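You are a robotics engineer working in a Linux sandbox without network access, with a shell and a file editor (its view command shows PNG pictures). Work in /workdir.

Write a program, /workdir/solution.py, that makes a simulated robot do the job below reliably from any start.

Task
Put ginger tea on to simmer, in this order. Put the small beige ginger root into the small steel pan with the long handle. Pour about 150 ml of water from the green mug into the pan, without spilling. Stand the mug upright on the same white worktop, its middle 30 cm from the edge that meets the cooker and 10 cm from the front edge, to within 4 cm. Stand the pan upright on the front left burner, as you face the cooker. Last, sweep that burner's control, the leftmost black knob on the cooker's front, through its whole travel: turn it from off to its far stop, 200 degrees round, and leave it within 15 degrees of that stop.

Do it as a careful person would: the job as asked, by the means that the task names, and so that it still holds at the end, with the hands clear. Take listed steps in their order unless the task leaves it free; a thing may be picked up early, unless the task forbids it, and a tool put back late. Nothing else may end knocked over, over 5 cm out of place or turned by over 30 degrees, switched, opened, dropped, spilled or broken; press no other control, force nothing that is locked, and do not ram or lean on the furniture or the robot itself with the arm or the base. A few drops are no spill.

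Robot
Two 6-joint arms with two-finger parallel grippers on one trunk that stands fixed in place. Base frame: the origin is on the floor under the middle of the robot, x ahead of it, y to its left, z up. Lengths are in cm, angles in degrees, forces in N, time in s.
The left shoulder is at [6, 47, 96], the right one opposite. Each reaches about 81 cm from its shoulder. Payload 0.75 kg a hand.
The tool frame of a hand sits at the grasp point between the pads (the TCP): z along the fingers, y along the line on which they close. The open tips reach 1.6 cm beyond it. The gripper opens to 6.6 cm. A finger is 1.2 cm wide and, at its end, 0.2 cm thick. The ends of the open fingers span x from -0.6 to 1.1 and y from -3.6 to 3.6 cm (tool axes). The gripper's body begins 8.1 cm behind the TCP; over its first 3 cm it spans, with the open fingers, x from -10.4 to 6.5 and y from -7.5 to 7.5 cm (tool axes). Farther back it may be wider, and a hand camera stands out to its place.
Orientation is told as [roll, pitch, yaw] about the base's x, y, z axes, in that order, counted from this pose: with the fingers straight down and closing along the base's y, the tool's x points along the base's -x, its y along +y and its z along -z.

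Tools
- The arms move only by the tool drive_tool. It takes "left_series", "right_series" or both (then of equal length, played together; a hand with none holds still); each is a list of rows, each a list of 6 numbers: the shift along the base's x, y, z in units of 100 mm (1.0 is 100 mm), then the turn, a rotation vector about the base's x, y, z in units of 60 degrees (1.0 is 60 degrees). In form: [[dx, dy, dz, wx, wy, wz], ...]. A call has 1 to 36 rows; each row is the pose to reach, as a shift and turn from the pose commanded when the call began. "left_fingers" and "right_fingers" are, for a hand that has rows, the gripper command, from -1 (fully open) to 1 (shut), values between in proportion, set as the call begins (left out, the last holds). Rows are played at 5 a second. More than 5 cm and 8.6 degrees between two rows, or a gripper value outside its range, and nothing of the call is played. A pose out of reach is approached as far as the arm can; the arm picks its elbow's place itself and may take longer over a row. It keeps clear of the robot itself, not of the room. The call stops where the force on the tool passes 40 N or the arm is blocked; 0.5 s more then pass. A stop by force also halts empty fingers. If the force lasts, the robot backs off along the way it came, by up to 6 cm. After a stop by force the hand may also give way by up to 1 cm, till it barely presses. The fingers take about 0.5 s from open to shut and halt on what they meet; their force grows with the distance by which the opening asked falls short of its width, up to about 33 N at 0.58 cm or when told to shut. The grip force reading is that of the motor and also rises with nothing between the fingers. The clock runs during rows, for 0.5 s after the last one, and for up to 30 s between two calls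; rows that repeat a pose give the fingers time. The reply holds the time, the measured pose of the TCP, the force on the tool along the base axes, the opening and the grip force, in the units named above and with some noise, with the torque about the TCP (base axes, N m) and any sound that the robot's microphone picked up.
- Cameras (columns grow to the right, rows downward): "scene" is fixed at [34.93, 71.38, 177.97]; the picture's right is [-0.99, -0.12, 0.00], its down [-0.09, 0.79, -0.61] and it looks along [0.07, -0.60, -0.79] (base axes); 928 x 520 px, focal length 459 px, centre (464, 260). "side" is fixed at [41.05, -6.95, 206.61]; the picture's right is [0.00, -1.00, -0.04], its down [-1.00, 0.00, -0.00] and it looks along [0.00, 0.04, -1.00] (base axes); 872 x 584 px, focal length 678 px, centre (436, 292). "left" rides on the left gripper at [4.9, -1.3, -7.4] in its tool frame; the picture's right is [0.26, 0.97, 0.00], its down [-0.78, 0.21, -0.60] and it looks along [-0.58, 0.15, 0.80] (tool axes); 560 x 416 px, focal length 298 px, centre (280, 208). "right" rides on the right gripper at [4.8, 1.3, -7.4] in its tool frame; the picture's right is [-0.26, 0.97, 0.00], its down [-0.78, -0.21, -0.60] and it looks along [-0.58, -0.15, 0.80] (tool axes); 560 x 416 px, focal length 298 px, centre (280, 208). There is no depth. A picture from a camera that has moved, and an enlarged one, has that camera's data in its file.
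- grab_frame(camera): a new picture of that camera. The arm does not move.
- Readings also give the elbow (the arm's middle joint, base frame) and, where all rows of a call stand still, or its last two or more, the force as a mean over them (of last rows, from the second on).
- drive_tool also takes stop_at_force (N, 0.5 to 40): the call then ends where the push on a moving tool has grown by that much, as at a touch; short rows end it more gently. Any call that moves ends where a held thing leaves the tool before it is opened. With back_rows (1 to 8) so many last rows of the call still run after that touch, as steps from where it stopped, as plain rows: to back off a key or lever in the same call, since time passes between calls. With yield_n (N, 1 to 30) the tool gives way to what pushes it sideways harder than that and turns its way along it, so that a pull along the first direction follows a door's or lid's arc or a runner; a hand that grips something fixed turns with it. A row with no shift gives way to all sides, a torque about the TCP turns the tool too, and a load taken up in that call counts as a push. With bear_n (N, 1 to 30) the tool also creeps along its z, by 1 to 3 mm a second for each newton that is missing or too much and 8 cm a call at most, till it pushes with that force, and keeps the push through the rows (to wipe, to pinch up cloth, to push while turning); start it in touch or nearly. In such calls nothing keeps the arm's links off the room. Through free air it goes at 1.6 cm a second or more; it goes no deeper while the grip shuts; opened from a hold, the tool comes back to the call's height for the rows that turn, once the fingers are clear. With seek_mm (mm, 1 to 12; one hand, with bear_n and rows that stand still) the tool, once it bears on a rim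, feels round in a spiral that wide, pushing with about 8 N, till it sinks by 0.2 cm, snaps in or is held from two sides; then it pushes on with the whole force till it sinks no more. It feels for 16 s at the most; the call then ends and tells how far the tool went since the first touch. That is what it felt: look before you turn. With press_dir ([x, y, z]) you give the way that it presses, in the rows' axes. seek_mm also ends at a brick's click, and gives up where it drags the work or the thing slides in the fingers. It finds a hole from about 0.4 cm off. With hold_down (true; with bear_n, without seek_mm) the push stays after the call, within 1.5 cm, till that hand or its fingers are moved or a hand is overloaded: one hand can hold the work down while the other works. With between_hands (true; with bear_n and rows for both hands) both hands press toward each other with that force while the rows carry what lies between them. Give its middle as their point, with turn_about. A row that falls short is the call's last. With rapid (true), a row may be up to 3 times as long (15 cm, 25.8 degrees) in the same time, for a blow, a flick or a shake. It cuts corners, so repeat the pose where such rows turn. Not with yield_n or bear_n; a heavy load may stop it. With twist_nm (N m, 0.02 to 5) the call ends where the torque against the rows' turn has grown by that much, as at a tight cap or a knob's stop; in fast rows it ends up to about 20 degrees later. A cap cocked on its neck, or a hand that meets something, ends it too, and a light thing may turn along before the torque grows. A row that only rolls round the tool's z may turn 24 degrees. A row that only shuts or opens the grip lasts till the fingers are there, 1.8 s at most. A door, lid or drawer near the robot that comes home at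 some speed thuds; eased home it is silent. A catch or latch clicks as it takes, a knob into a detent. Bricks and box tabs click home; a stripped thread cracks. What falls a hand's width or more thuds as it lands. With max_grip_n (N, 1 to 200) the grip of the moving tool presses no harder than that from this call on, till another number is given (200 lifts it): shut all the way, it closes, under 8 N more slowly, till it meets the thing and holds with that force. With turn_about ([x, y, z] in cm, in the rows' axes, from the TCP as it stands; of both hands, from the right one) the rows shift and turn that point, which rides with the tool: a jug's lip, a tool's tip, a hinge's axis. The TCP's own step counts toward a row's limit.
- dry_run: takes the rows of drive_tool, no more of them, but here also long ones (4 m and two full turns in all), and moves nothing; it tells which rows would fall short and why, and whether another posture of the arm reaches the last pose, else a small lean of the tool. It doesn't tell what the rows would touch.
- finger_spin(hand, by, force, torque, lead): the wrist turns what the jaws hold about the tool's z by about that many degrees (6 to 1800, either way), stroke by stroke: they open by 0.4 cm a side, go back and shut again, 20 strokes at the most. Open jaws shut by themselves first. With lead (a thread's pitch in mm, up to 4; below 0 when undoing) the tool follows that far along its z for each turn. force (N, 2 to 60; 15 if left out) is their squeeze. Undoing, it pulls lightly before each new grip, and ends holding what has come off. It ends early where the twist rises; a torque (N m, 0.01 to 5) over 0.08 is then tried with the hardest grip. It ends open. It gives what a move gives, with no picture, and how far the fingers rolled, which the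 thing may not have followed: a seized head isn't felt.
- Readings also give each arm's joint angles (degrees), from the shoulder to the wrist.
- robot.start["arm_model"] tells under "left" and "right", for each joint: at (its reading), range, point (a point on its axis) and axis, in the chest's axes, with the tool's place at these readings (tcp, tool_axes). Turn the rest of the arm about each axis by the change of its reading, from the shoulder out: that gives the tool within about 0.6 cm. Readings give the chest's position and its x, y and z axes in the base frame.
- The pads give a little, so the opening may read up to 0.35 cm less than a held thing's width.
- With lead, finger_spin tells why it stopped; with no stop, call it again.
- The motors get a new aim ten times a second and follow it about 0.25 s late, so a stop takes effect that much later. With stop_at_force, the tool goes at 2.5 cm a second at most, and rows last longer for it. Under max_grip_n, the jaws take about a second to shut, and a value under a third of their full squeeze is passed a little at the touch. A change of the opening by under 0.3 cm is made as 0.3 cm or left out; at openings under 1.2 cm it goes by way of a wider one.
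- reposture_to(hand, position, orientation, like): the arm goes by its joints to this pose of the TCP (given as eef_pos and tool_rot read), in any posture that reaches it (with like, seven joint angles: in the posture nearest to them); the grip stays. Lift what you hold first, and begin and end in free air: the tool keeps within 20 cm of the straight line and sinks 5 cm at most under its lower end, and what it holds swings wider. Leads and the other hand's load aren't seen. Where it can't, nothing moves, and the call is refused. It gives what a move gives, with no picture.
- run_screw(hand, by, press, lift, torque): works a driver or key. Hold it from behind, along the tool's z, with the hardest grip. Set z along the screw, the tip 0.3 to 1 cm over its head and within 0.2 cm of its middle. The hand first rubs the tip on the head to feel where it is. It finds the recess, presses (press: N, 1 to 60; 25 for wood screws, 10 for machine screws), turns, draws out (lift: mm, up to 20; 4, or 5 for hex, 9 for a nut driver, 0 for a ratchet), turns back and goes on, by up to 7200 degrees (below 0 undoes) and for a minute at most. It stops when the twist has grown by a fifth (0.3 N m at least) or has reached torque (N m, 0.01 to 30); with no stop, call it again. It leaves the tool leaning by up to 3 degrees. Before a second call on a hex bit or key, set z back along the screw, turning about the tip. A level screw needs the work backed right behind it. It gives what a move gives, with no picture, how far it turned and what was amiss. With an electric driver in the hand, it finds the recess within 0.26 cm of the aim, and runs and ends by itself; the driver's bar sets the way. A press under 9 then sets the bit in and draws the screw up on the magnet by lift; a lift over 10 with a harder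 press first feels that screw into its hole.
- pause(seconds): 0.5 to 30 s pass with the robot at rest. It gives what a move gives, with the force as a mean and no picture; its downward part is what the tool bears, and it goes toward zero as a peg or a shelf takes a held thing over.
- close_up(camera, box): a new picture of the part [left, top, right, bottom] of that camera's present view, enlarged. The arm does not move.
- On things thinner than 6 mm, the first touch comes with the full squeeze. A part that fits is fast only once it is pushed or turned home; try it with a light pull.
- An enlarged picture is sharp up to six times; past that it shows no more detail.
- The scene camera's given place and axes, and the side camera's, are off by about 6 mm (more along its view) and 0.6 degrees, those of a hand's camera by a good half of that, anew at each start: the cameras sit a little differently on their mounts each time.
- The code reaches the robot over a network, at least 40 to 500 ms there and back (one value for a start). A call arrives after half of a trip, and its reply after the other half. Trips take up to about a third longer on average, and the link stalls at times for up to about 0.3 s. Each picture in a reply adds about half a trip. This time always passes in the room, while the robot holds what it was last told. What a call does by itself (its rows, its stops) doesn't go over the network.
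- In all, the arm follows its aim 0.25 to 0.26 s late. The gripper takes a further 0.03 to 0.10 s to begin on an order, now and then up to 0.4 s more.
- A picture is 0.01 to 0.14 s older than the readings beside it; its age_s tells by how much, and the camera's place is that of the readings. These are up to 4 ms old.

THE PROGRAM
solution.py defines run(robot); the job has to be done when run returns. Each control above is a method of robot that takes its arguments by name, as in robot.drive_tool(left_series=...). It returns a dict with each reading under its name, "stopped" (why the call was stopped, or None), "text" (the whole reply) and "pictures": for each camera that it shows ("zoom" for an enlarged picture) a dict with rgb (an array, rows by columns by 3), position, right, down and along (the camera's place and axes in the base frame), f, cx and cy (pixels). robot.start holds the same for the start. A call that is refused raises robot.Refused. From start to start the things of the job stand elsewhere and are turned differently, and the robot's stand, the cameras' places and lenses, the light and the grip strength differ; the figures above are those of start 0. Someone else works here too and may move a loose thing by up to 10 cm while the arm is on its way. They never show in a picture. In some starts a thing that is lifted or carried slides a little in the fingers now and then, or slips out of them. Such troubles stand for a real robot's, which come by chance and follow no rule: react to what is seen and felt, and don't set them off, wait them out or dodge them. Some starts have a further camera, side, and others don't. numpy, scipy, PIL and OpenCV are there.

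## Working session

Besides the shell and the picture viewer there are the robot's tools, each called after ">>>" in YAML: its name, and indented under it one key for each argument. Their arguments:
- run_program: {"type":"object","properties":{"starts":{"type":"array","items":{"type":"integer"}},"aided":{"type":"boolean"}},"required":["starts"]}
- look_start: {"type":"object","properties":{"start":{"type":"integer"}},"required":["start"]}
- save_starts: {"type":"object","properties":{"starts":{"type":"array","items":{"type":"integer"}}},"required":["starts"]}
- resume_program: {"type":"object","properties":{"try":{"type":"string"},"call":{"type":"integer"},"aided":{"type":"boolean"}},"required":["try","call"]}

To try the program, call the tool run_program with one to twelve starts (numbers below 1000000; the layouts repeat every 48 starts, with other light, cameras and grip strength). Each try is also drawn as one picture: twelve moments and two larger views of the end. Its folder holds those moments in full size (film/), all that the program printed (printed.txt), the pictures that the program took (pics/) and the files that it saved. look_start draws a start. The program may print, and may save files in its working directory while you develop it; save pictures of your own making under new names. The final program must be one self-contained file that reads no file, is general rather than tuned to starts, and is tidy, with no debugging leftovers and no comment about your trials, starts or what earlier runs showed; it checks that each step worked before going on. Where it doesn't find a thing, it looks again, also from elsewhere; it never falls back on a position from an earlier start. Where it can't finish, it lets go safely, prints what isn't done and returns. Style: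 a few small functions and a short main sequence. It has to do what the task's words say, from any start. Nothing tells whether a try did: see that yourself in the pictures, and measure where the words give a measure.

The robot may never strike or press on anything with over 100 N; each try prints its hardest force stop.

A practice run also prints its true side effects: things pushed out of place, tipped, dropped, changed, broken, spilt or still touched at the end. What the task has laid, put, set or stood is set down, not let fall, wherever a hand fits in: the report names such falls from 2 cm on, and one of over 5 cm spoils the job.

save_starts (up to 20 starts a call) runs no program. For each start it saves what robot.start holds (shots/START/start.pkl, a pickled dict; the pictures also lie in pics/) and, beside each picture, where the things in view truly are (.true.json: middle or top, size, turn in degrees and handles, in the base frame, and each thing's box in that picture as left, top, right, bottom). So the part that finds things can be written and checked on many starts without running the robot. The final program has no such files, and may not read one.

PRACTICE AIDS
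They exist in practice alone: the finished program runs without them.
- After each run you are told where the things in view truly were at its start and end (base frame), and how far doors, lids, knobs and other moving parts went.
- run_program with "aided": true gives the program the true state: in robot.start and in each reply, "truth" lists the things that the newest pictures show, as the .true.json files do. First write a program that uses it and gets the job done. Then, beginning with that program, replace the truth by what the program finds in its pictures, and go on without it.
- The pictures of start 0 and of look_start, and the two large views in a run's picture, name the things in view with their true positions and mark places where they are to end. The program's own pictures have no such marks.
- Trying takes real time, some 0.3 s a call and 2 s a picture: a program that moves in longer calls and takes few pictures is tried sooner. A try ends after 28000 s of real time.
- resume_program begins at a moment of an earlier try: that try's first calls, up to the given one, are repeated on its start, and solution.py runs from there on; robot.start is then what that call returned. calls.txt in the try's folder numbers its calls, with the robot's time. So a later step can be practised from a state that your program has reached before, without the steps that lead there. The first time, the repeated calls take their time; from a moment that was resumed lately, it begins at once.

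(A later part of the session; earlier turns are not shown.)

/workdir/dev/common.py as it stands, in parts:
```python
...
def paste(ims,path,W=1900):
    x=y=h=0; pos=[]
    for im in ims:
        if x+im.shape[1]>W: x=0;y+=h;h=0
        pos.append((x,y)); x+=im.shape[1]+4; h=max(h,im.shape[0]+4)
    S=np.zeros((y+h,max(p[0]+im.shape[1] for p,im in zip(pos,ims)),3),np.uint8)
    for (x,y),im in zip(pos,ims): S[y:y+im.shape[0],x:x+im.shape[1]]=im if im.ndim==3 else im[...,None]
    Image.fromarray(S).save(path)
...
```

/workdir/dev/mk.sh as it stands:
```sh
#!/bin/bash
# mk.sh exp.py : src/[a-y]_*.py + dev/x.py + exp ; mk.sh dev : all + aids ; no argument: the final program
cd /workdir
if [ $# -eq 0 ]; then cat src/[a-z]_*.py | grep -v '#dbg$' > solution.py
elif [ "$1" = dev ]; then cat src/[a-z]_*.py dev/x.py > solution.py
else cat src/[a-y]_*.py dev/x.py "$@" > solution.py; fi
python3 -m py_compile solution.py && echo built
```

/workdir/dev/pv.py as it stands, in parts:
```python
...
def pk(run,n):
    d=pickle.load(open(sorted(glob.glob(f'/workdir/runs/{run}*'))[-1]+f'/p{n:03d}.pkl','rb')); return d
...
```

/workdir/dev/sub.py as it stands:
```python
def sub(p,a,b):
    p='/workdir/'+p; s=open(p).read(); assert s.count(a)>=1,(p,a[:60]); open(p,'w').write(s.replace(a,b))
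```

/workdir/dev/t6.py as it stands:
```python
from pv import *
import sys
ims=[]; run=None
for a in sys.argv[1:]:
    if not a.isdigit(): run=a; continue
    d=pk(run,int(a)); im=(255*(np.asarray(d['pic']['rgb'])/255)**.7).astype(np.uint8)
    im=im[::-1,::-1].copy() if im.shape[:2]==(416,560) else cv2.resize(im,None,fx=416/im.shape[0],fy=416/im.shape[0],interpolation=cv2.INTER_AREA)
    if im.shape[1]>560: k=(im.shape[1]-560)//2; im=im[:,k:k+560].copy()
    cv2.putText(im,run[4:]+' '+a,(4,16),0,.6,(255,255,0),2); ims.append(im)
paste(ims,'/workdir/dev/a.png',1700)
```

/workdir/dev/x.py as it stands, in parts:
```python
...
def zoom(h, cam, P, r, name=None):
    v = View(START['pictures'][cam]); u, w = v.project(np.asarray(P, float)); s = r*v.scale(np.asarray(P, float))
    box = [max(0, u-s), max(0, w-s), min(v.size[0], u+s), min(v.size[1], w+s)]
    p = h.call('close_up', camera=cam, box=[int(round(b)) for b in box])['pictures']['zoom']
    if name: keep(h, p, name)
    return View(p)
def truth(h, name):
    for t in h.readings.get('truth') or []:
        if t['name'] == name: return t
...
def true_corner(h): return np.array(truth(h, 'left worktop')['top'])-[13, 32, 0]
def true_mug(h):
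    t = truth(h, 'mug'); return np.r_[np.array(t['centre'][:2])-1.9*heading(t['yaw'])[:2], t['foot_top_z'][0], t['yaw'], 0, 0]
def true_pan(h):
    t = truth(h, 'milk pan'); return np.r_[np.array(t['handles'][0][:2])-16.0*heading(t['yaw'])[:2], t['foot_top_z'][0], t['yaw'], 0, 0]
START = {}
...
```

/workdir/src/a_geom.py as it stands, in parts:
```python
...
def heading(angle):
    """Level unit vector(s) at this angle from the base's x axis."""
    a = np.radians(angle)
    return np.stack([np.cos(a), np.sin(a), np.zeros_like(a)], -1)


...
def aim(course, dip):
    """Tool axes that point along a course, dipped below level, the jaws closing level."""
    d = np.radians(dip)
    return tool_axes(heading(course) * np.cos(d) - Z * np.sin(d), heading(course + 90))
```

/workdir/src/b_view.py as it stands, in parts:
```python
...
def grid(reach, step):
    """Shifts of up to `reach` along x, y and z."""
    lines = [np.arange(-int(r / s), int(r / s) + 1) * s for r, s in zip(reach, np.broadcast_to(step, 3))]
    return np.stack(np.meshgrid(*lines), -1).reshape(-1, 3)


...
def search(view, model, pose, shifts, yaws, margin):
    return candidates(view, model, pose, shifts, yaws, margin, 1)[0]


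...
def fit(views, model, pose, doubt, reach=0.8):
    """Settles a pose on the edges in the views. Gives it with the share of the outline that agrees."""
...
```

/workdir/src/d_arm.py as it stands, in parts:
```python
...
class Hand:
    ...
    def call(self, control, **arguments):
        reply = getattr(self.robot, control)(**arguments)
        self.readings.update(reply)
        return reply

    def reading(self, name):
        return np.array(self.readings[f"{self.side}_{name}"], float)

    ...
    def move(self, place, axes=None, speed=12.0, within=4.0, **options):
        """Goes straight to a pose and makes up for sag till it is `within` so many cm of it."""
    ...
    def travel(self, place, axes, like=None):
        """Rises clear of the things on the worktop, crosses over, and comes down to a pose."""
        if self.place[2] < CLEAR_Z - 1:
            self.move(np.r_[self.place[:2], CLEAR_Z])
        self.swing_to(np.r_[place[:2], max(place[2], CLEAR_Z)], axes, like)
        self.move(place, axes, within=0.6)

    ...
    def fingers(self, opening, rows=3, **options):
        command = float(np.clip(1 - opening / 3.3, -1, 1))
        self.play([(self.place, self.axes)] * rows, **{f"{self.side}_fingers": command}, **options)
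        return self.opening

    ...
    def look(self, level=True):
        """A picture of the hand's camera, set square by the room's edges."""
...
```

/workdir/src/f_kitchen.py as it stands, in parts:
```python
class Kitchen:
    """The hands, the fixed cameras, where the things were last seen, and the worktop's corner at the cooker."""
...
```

>>> resume_program:
  try: "031_start43"
  call: 49
  aided: true

```text
start 43: the program ran to its end; ended at 75 s after 43 calls; force stops 0; side effects: mug is still touched; something was spilt; picture: runs/034_start43/film.png
truly, at the start (base frame, cm): ginger root middle [33.3, 4.2, 92.4], turned -112.0 degrees; milk pan middle [51.9, 6.9, 96.3], turned -125.0 degrees; mug middle [38.4, 17.9, 96.1], turned 150.0 degrees; left worktop top [44.0, 28.0, 91.4], turned -90.0 degrees; front left ring top [46.5, -21.5, 94.6], turned -90.0 degrees; front left knob middle [26.8, -17.9, 85.3], turned to 0.0 degrees (shut 0.0, open 200.0); back right knob middle [26.8, -55.0, 85.3], turned to 0.0 degrees (shut 0.0, open 200.0); burner cap middle [46.5, -62.5, 92.7], turned -90.0 degrees; back left knob middle [26.8, -29.0, 85.3], turned to 0.0 degrees (shut 0.0, open 200.0); front right knob middle [26.8, -66.1, 85.3], turned to 0.0 degrees (shut 0.0, open 200.0); right hob grate middle [58.2, -59.6, 92.7], turned -90.0 degrees; burner cap middle [46.5, -21.5, 92.7], turned -90.0 degrees; left hob grate middle [58.2, -24.4, 92.7], turned -90.0 degrees; pink gerbera middle [71.2, 3.6, 115.6], turned -90.0 degrees; apple middle [65.5, 20.2, 97.5], turned -104.0 degrees; pink gerbera middle [71.4, 8.8, 115.3], turned -90.0 degrees
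truly, at the end (base frame, cm): ginger root middle [55.6, 13.4, 92.9], turned -33.0 degrees; milk pan middle [51.9, 6.9, 96.3], turned -125.0 degrees; mug middle [38.4, 18.1, 97.9], turned 149.0 degrees; left worktop top [44.0, 28.0, 91.4], turned -90.0 degrees; front left ring top [46.5, -21.5, 94.6], turned -90.0 degrees; front left knob middle [26.8, -17.9, 85.3], turned to 0.0 degrees (shut 0.0, open 200.0); apple middle [65.5, 20.2, 97.5], turned -104.0 degrees; utensil drawer middle [52.4, 28.4, 77.4], slid to 0.0 (shut 0.0, open 40.0); back right knob middle [26.8, -55.0, 85.3], turned to 0.0 degrees (shut 0.0, open 200.0); burner cap middle [46.5, -62.5, 92.7], turned -90.0 degrees; orange middle [64.9, 34.8, 98.0], turned -54.0 degrees; orange middle [68.3, 27.4, 98.3], turned -51.0 degrees; wide hand towel middle [30.3, 22.4, 69.5], its own corners [[29.3, 32.5, 60.1], [29.5, 13.6, 59.5], [30.4, 13.1, 58.4], [30.9, 31.8, 58.3]], 8% lying open; back left knob middle [26.8, -29.0, 85.3], turned to 0.0 degrees (shut 0.0, open 200.0); front right knob middle [26.8, -66.1, 85.3], turned to 0.0 degrees (shut 0.0, open 200.0); orange middle [72.4, 17.7, 97.7], turned -91.0 degrees
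truly, parts that move: front left knob turns from 0 (shut) to 200 (open) degrees: 0 at the start, 0 to 0 on the way, 0 at the end; back right knob turns from 0 (shut) to 200 (open) degrees: 0 at the start, 0 to 0 on the way, 0 at the end; back left knob turns from 0 (shut) to 200 (open) degrees: 0 at the start, 0 to 0 on the way, 0 at the end; front right knob turns from 0 (shut) to 200 (open) degrees: 0 at the start, 0 to 0 on the way, 0 at the end; utensil drawer slides from 0 (shut) to 400 (open) mm: 0 at the start, 0 to 0 on the way, 0 at the end
0 (0, [39.1, 17.7, 99.2]) 0.02
9 (0, [39.1, 17.6, 99.2]) 0.036
15 (0, [39.1, 17.6, 99.3]) 0.031
29 (0, [39.1, 17.6, 99.3]) 0.047
['stopped', 'text', 'taken', 'truth', 'pictures'] taken
 t 72.0 l [ 36.34  19.7  100.91] [  0.3 -46.  -31.9] F [  5.  -5. -10.] w 0.84 33.1 q [ 48. -13.   0. 126. -28.  25.  37.] 
 t 72.8 l [ 36.31  19.71 101.95] [  0.1 -46.7 -32. ] F [  2.  -1. -12.] w 1.19 0.8 q [ 48. -14.   0. 125. -27.  26.  35.] 
0 (26, [38.5, 18.0, 97.9]) 0.041
2 (26, [38.5, 18.1, 97.9]) 0.039
3 (26, [38.4, 18.1, 97.9]) 0.049
9 (26, [38.4, 18.1, 97.9]) 0.02
 t 75.0 l [ 36.26  19.74 102.17] [  0.5 -46.4 -32. ] F [  2.   2. -10.] w 1.15 33.2 q [ 48. -14.   0. 125. -27.  27.  36.]
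```

```bash
cd /workdir/dev && cat ../runs/034_start43/calls.txt | tail -16 | tr '\n' ';'; ls ../runs/034_start43/*.pkl | tail -12 | xargs -n1 basename | tr '\n' ' '; python3 t6.py 034_start43 30 33 34 35 36 42
```

```text
77 70.7 s grab_frame;78 70.8 s grab_frame;79 70.9 s grab_frame;80 72.0 s pause;81 72.8 s drive_tool;82 72.9 s grab_frame;83 73.0 s grab_frame;84 73.2 s grab_frame;85 73.3 s grab_frame;86 73.4 s grab_frame;87 73.5 s grab_frame;88 73.6 s grab_frame;89 73.7 s grab_frame;90 73.8 s grab_frame;91 73.9 s grab_frame;92 75.0 s pause;p029.pkl p030.pkl p033.pkl p034.pkl p035.pkl p036.pkl p037.pkl p038.pkl p039.pkl p040.pkl p041.pkl p042.pkl 
```

View /workdir/dev/a.png

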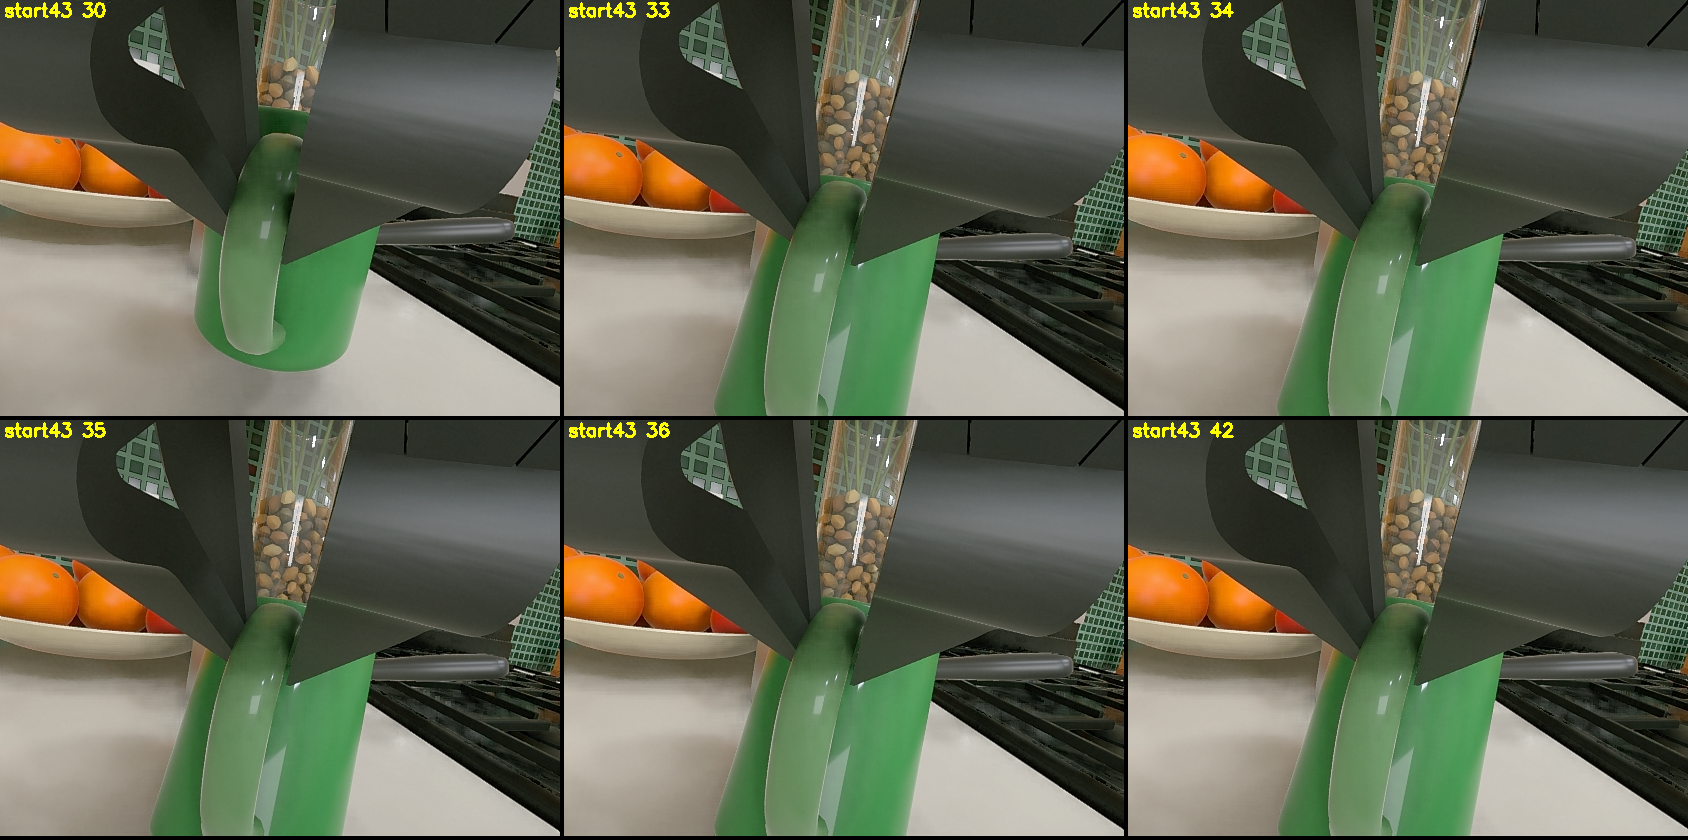

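```bash
cd /workdir && cat > dev/e17.py <<'E'


def resumed(robot):
    robot.start.setdefault('pictures', {})
    K = Kitchen(robot); K.cameras = ['scene']
    r = K.left.call('grab_frame', camera='scene'); START['pictures'] = dict(r['pictures'])
    K.corner = true_corner(K.left); K.poses['pan'] = true_pan(K.left); K.poses['mug'] = true_mug(K.left)
    return K
DIP, OBL, DEPTH, ZB = 30, 15, 1.0, 5.2
def loop_grip(mug, back):
    axes = aim(mug[3] + 90 + OBL, DIP)
    return mug[:3] + 6.9 * heading(mug[3]) + ZB * Z + (DEPTH - back) * axes[:, 2], axes
def st(h, tag):
    h.call('grab_frame', camera='left'); t = truth(h, 'mug')
    print(tag, h.readings['t'], h.place, h.opening, round(float(h.reading('gripper_force'))), h.reading('wrist_force').round(), t and ((np.array(t['centre']) - h.place) @ h.axes, t['tilt'], t['yaw'], t['foot_top_z'][0]))
def run(robot):
    K = resumed(robot); h = K.left; mug = K.poses['mug']
    h.look()
    h.travel(*loop_grip(mug, 9))
    for back in (4.5, None):
        view = h.look(level=False)
        mug = search(view, mug_body, mug, grid((2, 2, 2), 0.4), [0], 0.4)
        mug, score = fit([view], mug_model, mug, [2, 2, 2, 2, 0, 0], 0.6)
        print('near', mug[:4], round(score, 2), h.reading('joint angles'))
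        if back: h.move(*loop_grip(mug, back), speed=5, within=0.3, left_fingers=1 - 2.8 / 3.3)
    h.move(*loop_grip(mug, 2), speed=3, within=0.3); st(h, 'in 2')
    h.move(*loop_grip(mug, 0), speed=3); st(h, 'in 0')
    zoom(h, 'scene', h.place, 10)
    h.fingers(0, rows=8, max_grip_n=200); st(h, 'shut')
    zoom(h, 'scene', h.place, 10)
    p0, a0 = h.place, h.axes
    for dz in (3, 8, 14):
        h.move(p0 + dz * Z, a0, speed=5); st(h, 'up')
    zoom(h, 'scene', h.place, 10)
    for d in ((5, -5), (0, 5), (0, 0)):
        h.move(p0 + 14 * Z + np.r_[d, 0], a0, speed=7); st(h, 'about')
    zoom(h, 'scene', h.place, 10)
E
dev/mk.sh dev/e17.py
```

```text
built
```

>>> resume_program:
  try: "031_start43"
  call: 36
  aided: true

```text
start 43: the program ran to its end; ended at 75 s after 30 calls; force stops 0; side effects: mug tipped; spilled 26 ml or g; mug is still touched; something was spilt; picture: runs/035_start43/film.png
truly, at the start (base frame, cm): ginger root middle [33.3, 4.2, 92.4], turned -112.0 degrees; milk pan middle [51.9, 6.9, 96.3], turned -125.0 degrees; mug middle [38.4, 17.9, 96.1], turned 150.0 degrees; left worktop top [44.0, 28.0, 91.4], turned -90.0 degrees; front left ring top [46.5, -21.5, 94.6], turned -90.0 degrees; front left knob middle [26.8, -17.9, 85.3], turned to 0.0 degrees (shut 0.0, open 200.0); back right knob middle [26.8, -55.0, 85.3], turned to 0.0 degrees (shut 0.0, open 200.0); burner cap middle [46.5, -62.5, 92.7], turned -90.0 degrees; back left knob middle [26.8, -29.0, 85.3], turned to 0.0 degrees (shut 0.0, open 200.0); front right knob middle [26.8, -66.1, 85.3], turned to 0.0 degrees (shut 0.0, open 200.0); right hob grate middle [58.2, -59.6, 92.7], turned -90.0 degrees; burner cap middle [46.5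, -21.5, 92.7], turned -90.0 degrees; left hob grate middle [58.2, -24.4, 92.7], turned -90.0 degrees; pink gerbera middle [71.2, 3.6, 115.6], turned -90.0 degrees; apple middle [65.5, 20.2, 97.5], turned -104.0 degrees; pink gerbera middle [71.4, 8.8, 115.3], turned -90.0 degrees
truly, at the end (base frame, cm): ginger root middle [55.6, 13.4, 92.9], turned -33.0 degrees; milk pan middle [51.9, 6.9, 96.3], turned -125.0 degrees; mug middle [37.3, 17.2, 107.1], turned 142.0 degrees; left worktop top [44.0, 28.0, 91.4], turned -90.0 degrees; front left ring top [46.5, -21.5, 94.6], turned -90.0 degrees; front left knob middle [26.8, -17.9, 85.3], turned to 0.0 degrees (shut 0.0, open 200.0); back right knob middle [26.8, -55.0, 85.3], turned to 0.0 degrees (shut 0.0, open 200.0); burner cap middle [46.5, -62.5, 92.7], turned -90.0 degrees; apple middle [65.5, 20.2, 97.5], turned -104.0 degrees; back left knob middle [26.8, -29.0, 85.3], turned to 0.0 degrees (shut 0.0, open 200.0); front right knob middle [26.8, -66.1, 85.3], turned to 0.0 degrees (shut 0.0, open 200.0); orange middle [64.9, 34.8, 98.0], turned -54.0 degrees; right hob grate middle [58.2, -59.6, 92.7], turned -90.0 degrees; orange middle [68.3, 27.4, 98.3], turned -51.0 degrees; burner cap middle [46.5, -21.5, 92.7], turned -90.0 degrees; utensil drawer middle [52.4, 28.4, 77.4], slid to 0.0 (shut 0.0, open 40.0)
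truly, parts that move: front left knob turns from 0 (shut) to 200 (open) degrees: 0 at the start, 0 to 0 on the way, 0 at the end; back right knob turns from 0 (shut) to 200 (open) degrees: 0 at the start, 0 to 0 on the way, 0 at the end; back left knob turns from 0 (shut) to 200 (open) degrees: 0 at the start, 0 to 0 on the way, 0 at the end; front right knob turns from 0 (shut) to 200 (open) degrees: 0 at the start, 0 to 0 on the way, 0 at the end; utensil drawer slides from 0 (shut) to 400 (open) mm: 0 at the start, 0 to 0 on the way, 0 at the end
near [ 40.75  17.18  92.29 149.87] 0.57 [   5.4    5.5    0.   114.2   58.7   84.2 -122. ]
near [ 40.69  17.13  92.15 150.2 ] 0.56 [  11.     7.5    0.   114.3   61.6   78.9 -121.6]
in 2 58.0 [35.   21.46 97.96] 2.69 0 [ 1. -0.  6.] (array([0.33, 4.18, 3.18]), 0, 150.0, 91.4)
in 0 59.7 [34.56 19.83 96.87] 2.69 0 [2. 2. 7.] (array([0.09, 4.38, 1.37]), 0, 151.0, 91.4)
shut 62.3 [34.46 19.54 96.97] 1.26 33 [-1.  2.  6.] (array([0.28, 4.55, 1.25]), 1, 153.0, 91.4)
up 63.9 [34.45 19.59 98.26] 1.08 33 [ 7. -3. -9.] (array([0.72, 4.57, 1.39]), 8, 154.0, 91.2)
up 66.2 [ 34.57  19.59 104.23] 0.94 33 [  3.  -3. -14.] (array([2.19, 3.63, 3.15]), 45, 143.0, 92.4)
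up 68.5 [ 34.83  19.42 110.9 ] 0.94 33 [  2.  -2. -13.] (array([2.2 , 3.8 , 3.14]), 44, 142.0, 99.2)
about 70.5 [ 38.95  14.76 112.21] 0.94 33 [-16.   7. -10.] (array([2.22, 3.76, 3.18]), 43, 143.0, 100.7)
about 73.0 [ 35.23  24.26 110.4 ] 0.94 33 [17. -5. -4.] (array([2.25, 3.75, 3.12]), 44, 142.0, 98.7)
about 74.7 [ 34.09  19.79 110.51] 0.94 33 [  1.   1. -11.] (array([2.21, 3.73, 3.13]), 44, 142.0, 98.8)
```

```bash
cd /workdir/dev && ls ../runs/035_start43/*.pkl | xargs -n1 basename | tr '\n' ' '; python3 - <<'E'
from pv import *
import os
ns=[int(f[-7:-4]) for f in sorted(glob.glob('/workdir/runs/035_start43/p*.pkl'))]
print([(n,pk('035',n)['cam']) for n in ns])
E
```

```text
p001.pkl p002.pkl p006.pkl p008.pkl p010.pkl p012.pkl p013.pkl p015.pkl p016.pkl p018.pkl p020.pkl p022.pkl p023.pkl p025.pkl p027.pkl p029.pkl p030.pkl [(1, 'scene'), (2, 'left'), (6, 'left'), (8, 'left'), (10, 'left'), (12, 'left'), (13, 'zoom'), (15, 'left'), (16, 'zoom'), (18, 'left'), (20, 'left'), (22, 'left'), (23, 'zoom'), (25, 'left'), (27, 'left'), (29, 'left'), (30, 'zoom')]
```

```bash
cd /workdir/dev && python3 t6.py 035_start43 6 8 12 13 15 16 18 20 23
```

```text
(no output)
```

View /workdir/dev/a.png

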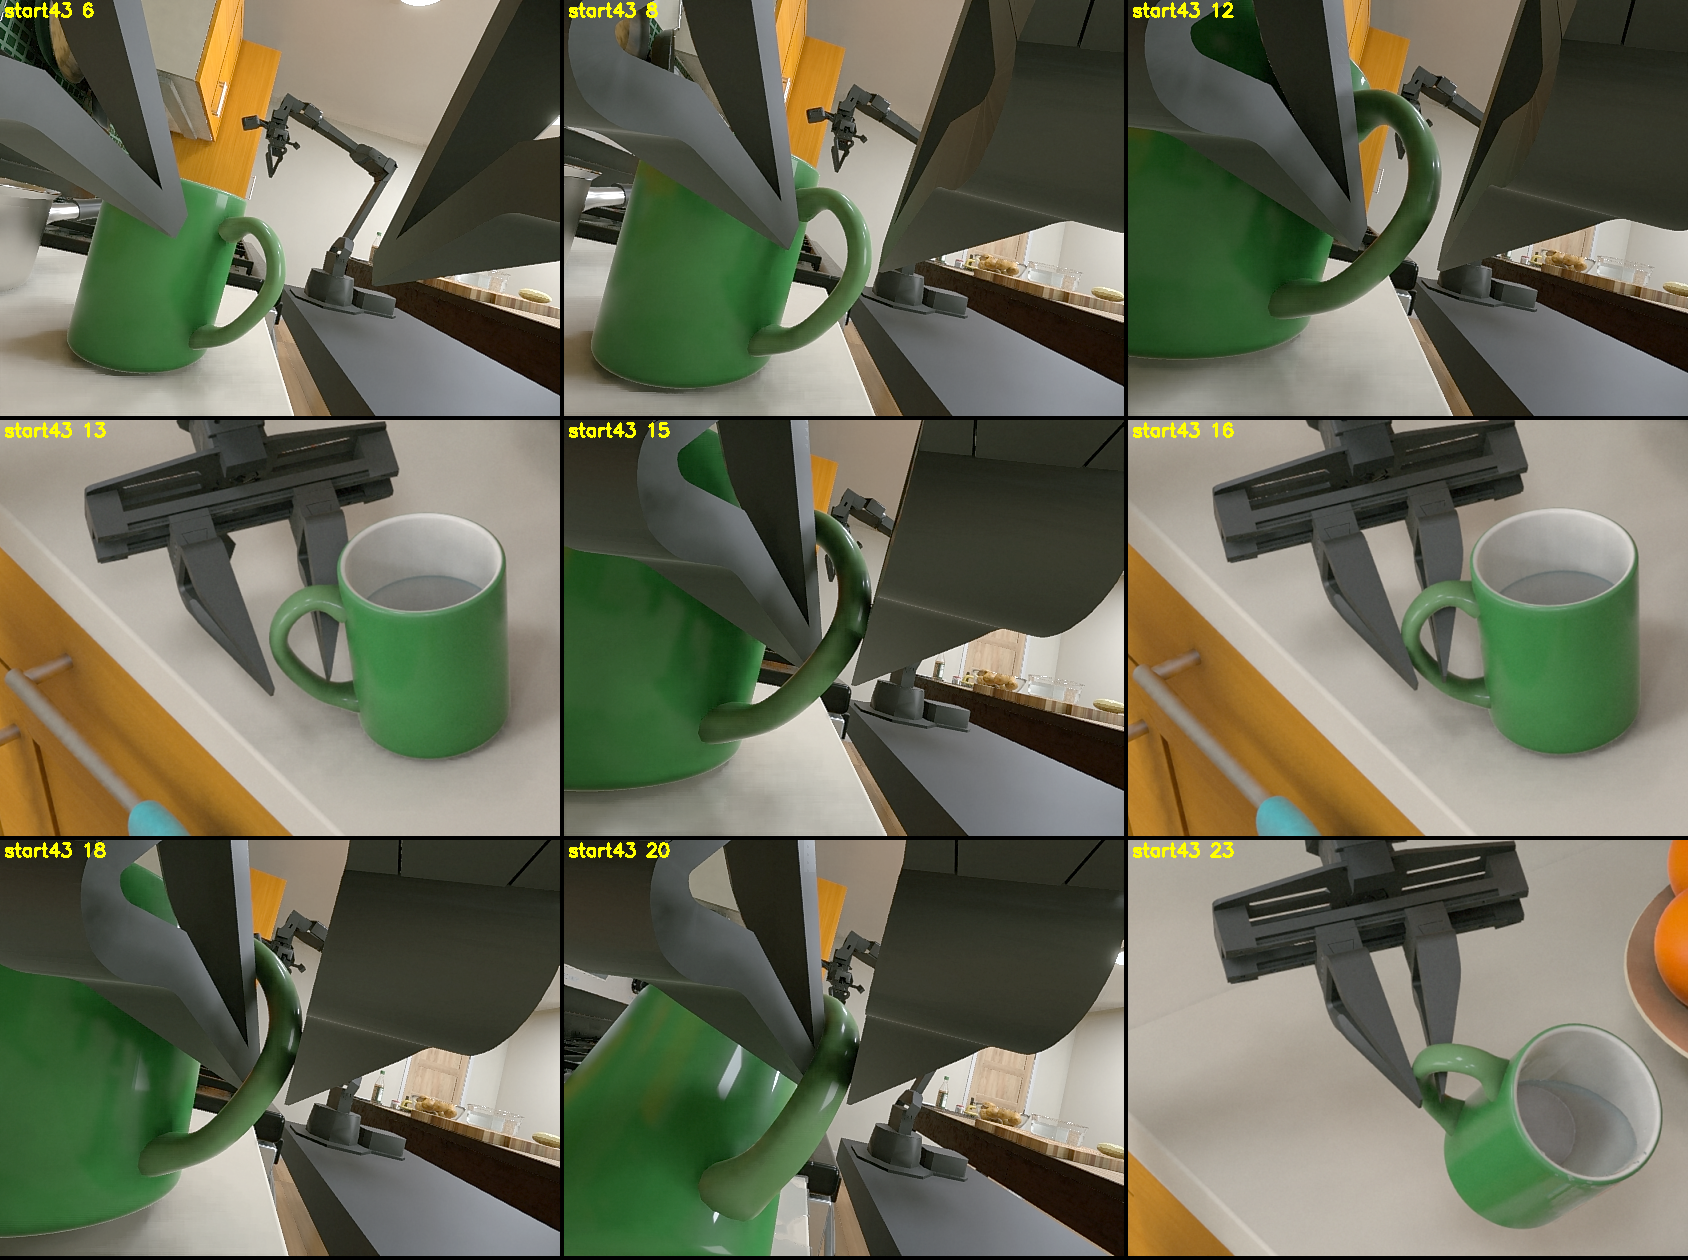

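```bash
cd /workdir && sed -i 's/^DIP, OBL, DEPTH, ZB = .*/DIP, OBL, DEPTH, ZB = 25, 10, 3.0, 5.2/; s/for back in (4.5, None)/for back in (6, None)/' dev/e17.py && python3 - <<'E'
import sys; sys.path.insert(0,'/workdir/dev')
from sub import sub
sub('dev/e17.py',"for dz in (3, 8, 14):","for dz in (2, 4, 8, 14):")
sub('dev/e17.py',"h.travel(*loop_grip(mug, 9))","h.travel(*loop_grip(mug, 10))")
E
dev/mk.sh dev/e17.py
```

```text
built
```

>>> resume_program:
  try: "031_start43"
  call: 36
  aided: true

```text
start 43: the program ran to its end; ended at 78 s after 33 calls; force stops 0; side effects: mug is still touched; picture: runs/036_start43/film.png
truly, at the start (base frame, cm): ginger root middle [33.3, 4.2, 92.4], turned -112.0 degrees; milk pan middle [51.9, 6.9, 96.3], turned -125.0 degrees; mug middle [38.4, 17.9, 96.1], turned 150.0 degrees; left worktop top [44.0, 28.0, 91.4], turned -90.0 degrees; front left ring top [46.5, -21.5, 94.6], turned -90.0 degrees; front left knob middle [26.8, -17.9, 85.3], turned to 0.0 degrees (shut 0.0, open 200.0); back right knob middle [26.8, -55.0, 85.3], turned to 0.0 degrees (shut 0.0, open 200.0); burner cap middle [46.5, -62.5, 92.7], turned -90.0 degrees; back left knob middle [26.8, -29.0, 85.3], turned to 0.0 degrees (shut 0.0, open 200.0); front right knob middle [26.8, -66.1, 85.3], turned to 0.0 degrees (shut 0.0, open 200.0); right hob grate middle [58.2, -59.6, 92.7], turned -90.0 degrees; burner cap middle [46.5, -21.5, 92.7], turned -90.0 degrees; left hob grate middle [58.2, -24.4, 92.7], turned -90.0 degrees; pink gerbera middle [71.2, 3.6, 115.6], turned -90.0 degrees; apple middle [65.5, 20.2, 97.5], turned -104.0 degrees; pink gerbera middle [71.4, 8.8, 115.3], turned -90.0 degrees
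truly, at the end (base frame, cm): ginger root middle [55.6, 13.4, 92.9], turned -33.0 degrees; milk pan middle [51.9, 6.9, 96.3], turned -125.0 degrees; mug middle [37.9, 16.7, 108.0], turned 162.0 degrees; front left ring top [46.5, -21.5, 94.6], turned -90.0 degrees; front left knob middle [26.8, -17.9, 85.3], turned to 0.0 degrees (shut 0.0, open 200.0); back right knob middle [26.8, -55.0, 85.3], turned to 0.0 degrees (shut 0.0, open 200.0); burner cap middle [46.5, -62.5, 92.7], turned -90.0 degrees; apple middle [65.5, 20.2, 97.5], turned -104.0 degrees; back left knob middle [26.8, -29.0, 85.3], turned to 0.0 degrees (shut 0.0, open 200.0); front right knob middle [26.8, -66.1, 85.3], turned to 0.0 degrees (shut 0.0, open 200.0); right hob grate middle [58.2, -59.6, 92.7], turned -90.0 degrees; orange middle [64.9, 34.8, 98.0], turned -54.0 degrees; orange middle [68.3, 27.4, 98.3], turned -51.0 degrees; burner cap middle [46.5, -21.5, 92.7], turned -90.0 degrees; utensil drawer middle [52.4, 28.4, 77.4], slid to 0.0 (shut 0.0, open 40.0); orange middle [72.4, 17.7, 97.7], turned -91.0 degrees
truly, parts that move: front left knob turns from 0 (shut) to 200 (open) degrees: 0 at the start, 0 to 0 on the way, 0 at the end; back right knob turns from 0 (shut) to 200 (open) degrees: 0 at the start, 0 to 0 on the way, 0 at the end; back left knob turns from 0 (shut) to 200 (open) degrees: 0 at the start, 0 to 0 on the way, 0 at the end; front right knob turns from 0 (shut) to 200 (open) degrees: 0 at the start, 0 to 0 on the way, 0 at the end; utensil drawer slides from 0 (shut) to 400 (open) mm: 0 at the start, 0 to 0 on the way, 0 at the end
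near [ 40.8   17.29  92.26 149.74] 0.51 [   5.8   11.5    0.   111.8   61.    88.6 -127.5]
near [ 40.76  17.26  92.13 149.91] 0.55 [  10.5   13.     0.   111.3   62.8   85.3 -126.2]
in 2 59.5 [34.43 19.77 96.9 ] 2.69 0 [2. 1. 5.] (array([0.29, 4.7 , 1.27]), 0, 154.0, 91.4)
in 0 61.2 [34.06 18.23 96.37] 2.66 0 [1. 5. 8.] (array([0.12, 4.86, 0.5 ]), 0, 159.0, 91.4)
shut 63.9 [34.06 18.06 96.43] 1.57 33 [3. 1. 8.] (array([0.21, 4.42, 0.47]), 0, 159.0, 91.4)
up 65.3 [34.14 18.   97.26] 1.4 33 [ 4. -2. -5.] (array([0.5 , 4.55, 0.64]), 5, 158.0, 91.3)
up 67.0 [33.84 18.12 99.7 ] 0.91 33 [  2.  -2. -10.] (array([1.74, 4.46, 1.14]), 20, 158.0, 91.0)
up 68.9 [ 33.97  18.06 103.52] 0.88 33 [  2.  -2. -16.] (array([1.98, 4.39, 1.09]), 23, 160.0, 94.4)
up 71.1 [ 34.58  17.94 110.29] 0.88 33 [  2.  -3. -14.] (array([2.03, 4.44, 0.99]), 20, 161.0, 101.6)
about 73.2 [ 38.54  13.41 111.63] 0.88 33 [-14.   8.  -8.] (array([2.12, 4.52, 1.05]), 18, 162.0, 103.1)
about 75.7 [ 34.69  22.74 110.1 ] 0.88 32 [17. -6. -4.] (array([2.12, 4.48, 0.93]), 22, 162.0, 101.1)
about 77.3 [ 33.63  18.29 110.07] 0.88 33 [  0.   2. -12.] (array([2.11, 4.48, 0.97]), 20, 162.0, 101.3)
```

```bash
cd /workdir/dev && python3 t6.py 036_start43 10 12 13 15 16 18 20 22 25
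```

```text
Traceback (most recent call last):
  File "/workdir/dev/t6.py", line 6, in <module>
    d=pk(run,int(a)); im=(255*(np.asarray(d['pic']['rgb'])/255)**.7).astype(np.uint8)
  File "/workdir/dev/pv.py", line 22, in pk
    d=pickle.load(open(sorted(glob.glob(f'/workdir/runs/{run}*'))[-1]+f'/p{n:03d}.pkl','rb')); return d
                  ~~~~^^^^^^^^^^^^^^^^^^^^^^^^^^^^^^^^^^^^^^^^^^^^^^^^^^^^^^^^^^^^^^^^^^^^^^
FileNotFoundError: [Errno 2] No such file or directory: '/workdir/runs/036_start43/p010.pkl'
```

View /workdir/dev/a.png

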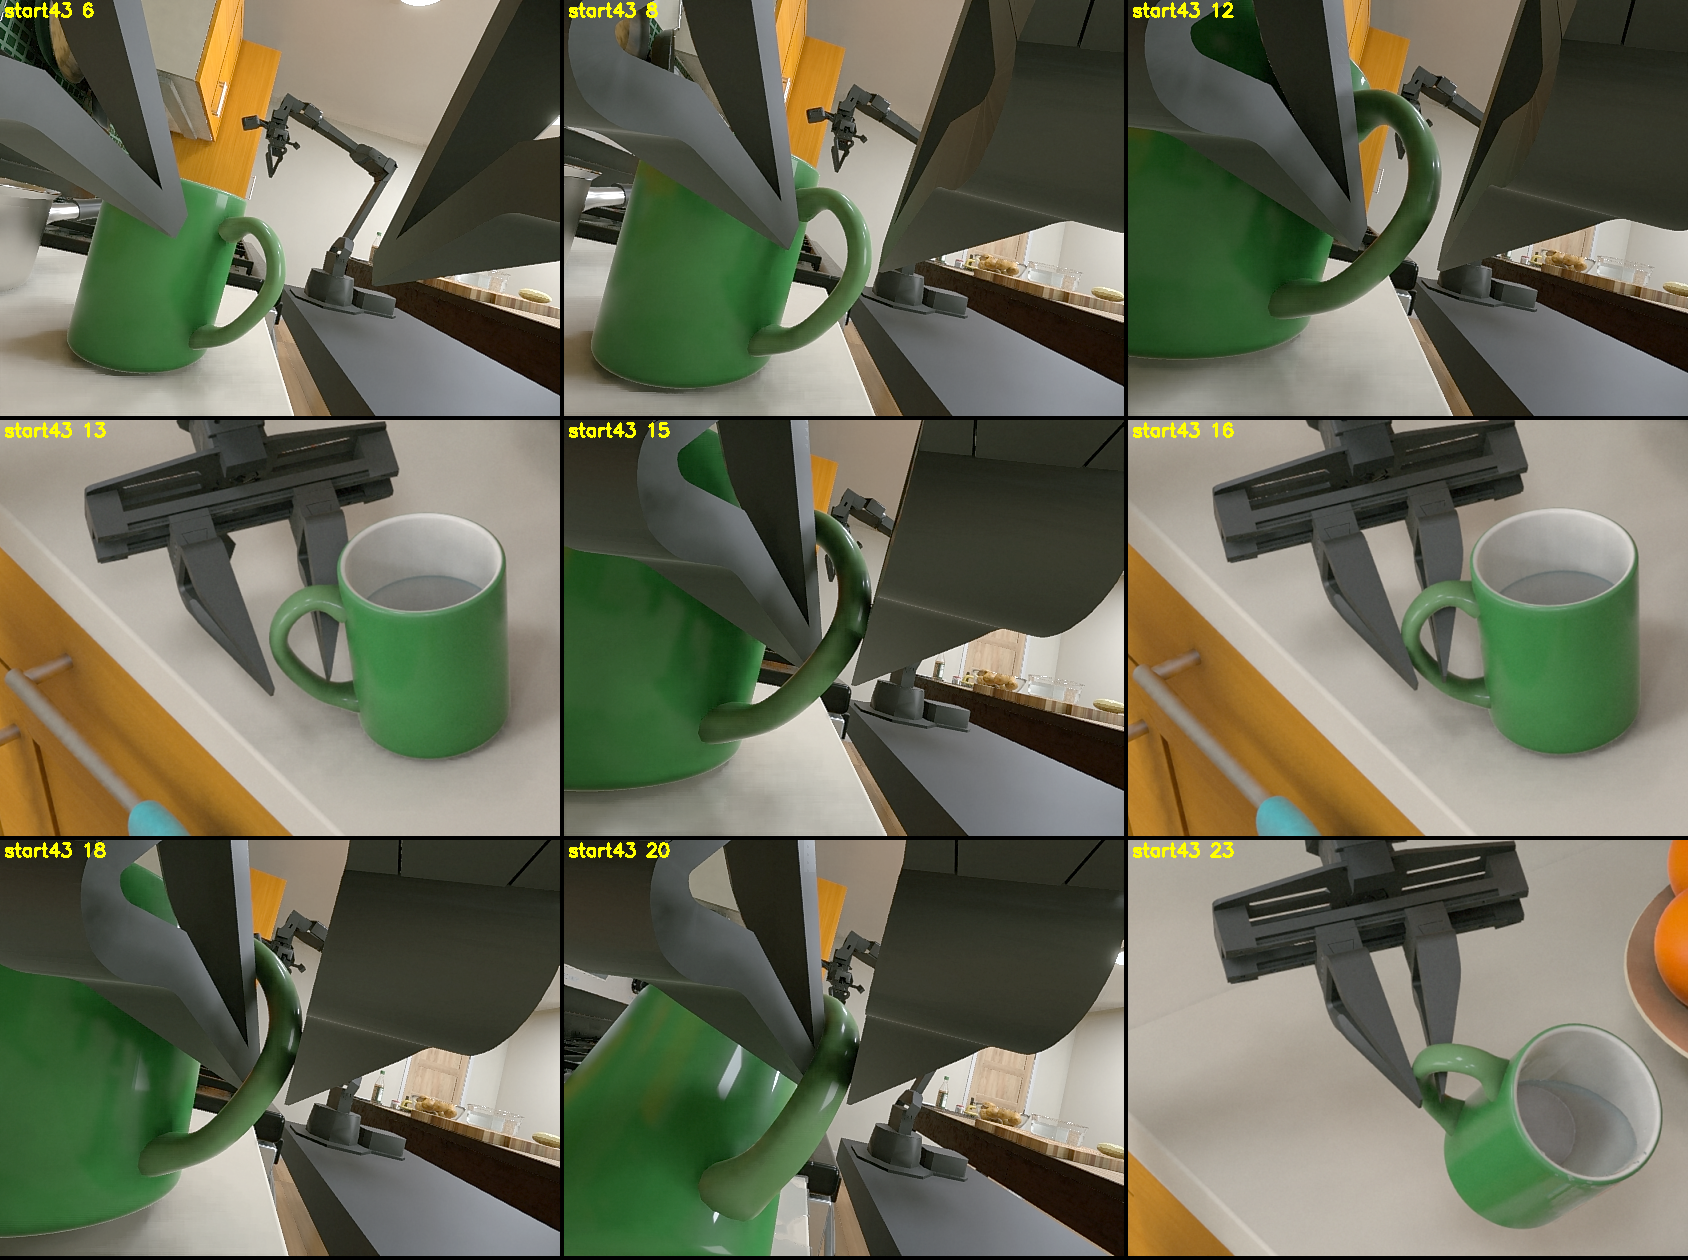

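```bash
cd /workdir/dev && cat > t6.py <<'E'
from pv import *
import sys, re
ims=[]; run=None
for a in sys.argv[1:]:
    if not re.fullmatch(r'\d+(-\d+)?',a): run=a; continue
    lo,hi=int(a.split('-')[0]),int(a.split('-')[-1])
    for n in range(lo,hi+1):
        try: d=pk(run,n)
        except FileNotFoundError: continue
        im=(255*(np.asarray(d['pic']['rgb'])/255)**.7).astype(np.uint8)
        im=im[::-1,::-1].copy() if im.shape[:2]==(416,560) else cv2.resize(im,None,fx=416/im.shape[0],fy=416/im.shape[0],interpolation=cv2.INTER_AREA)
        if im.shape[1]>560: k=(im.shape[1]-560)//2; im=im[:,k:k+560].copy()
        cv2.putText(im,run[4:]+' %d'%n,(4,16),0,.6,(255,255,0),2); ims.append(im)
paste(ims,'/workdir/dev/a.png',1700)
E
python3 t6.py 036_start43 11-26
```

```text
(no output)
```

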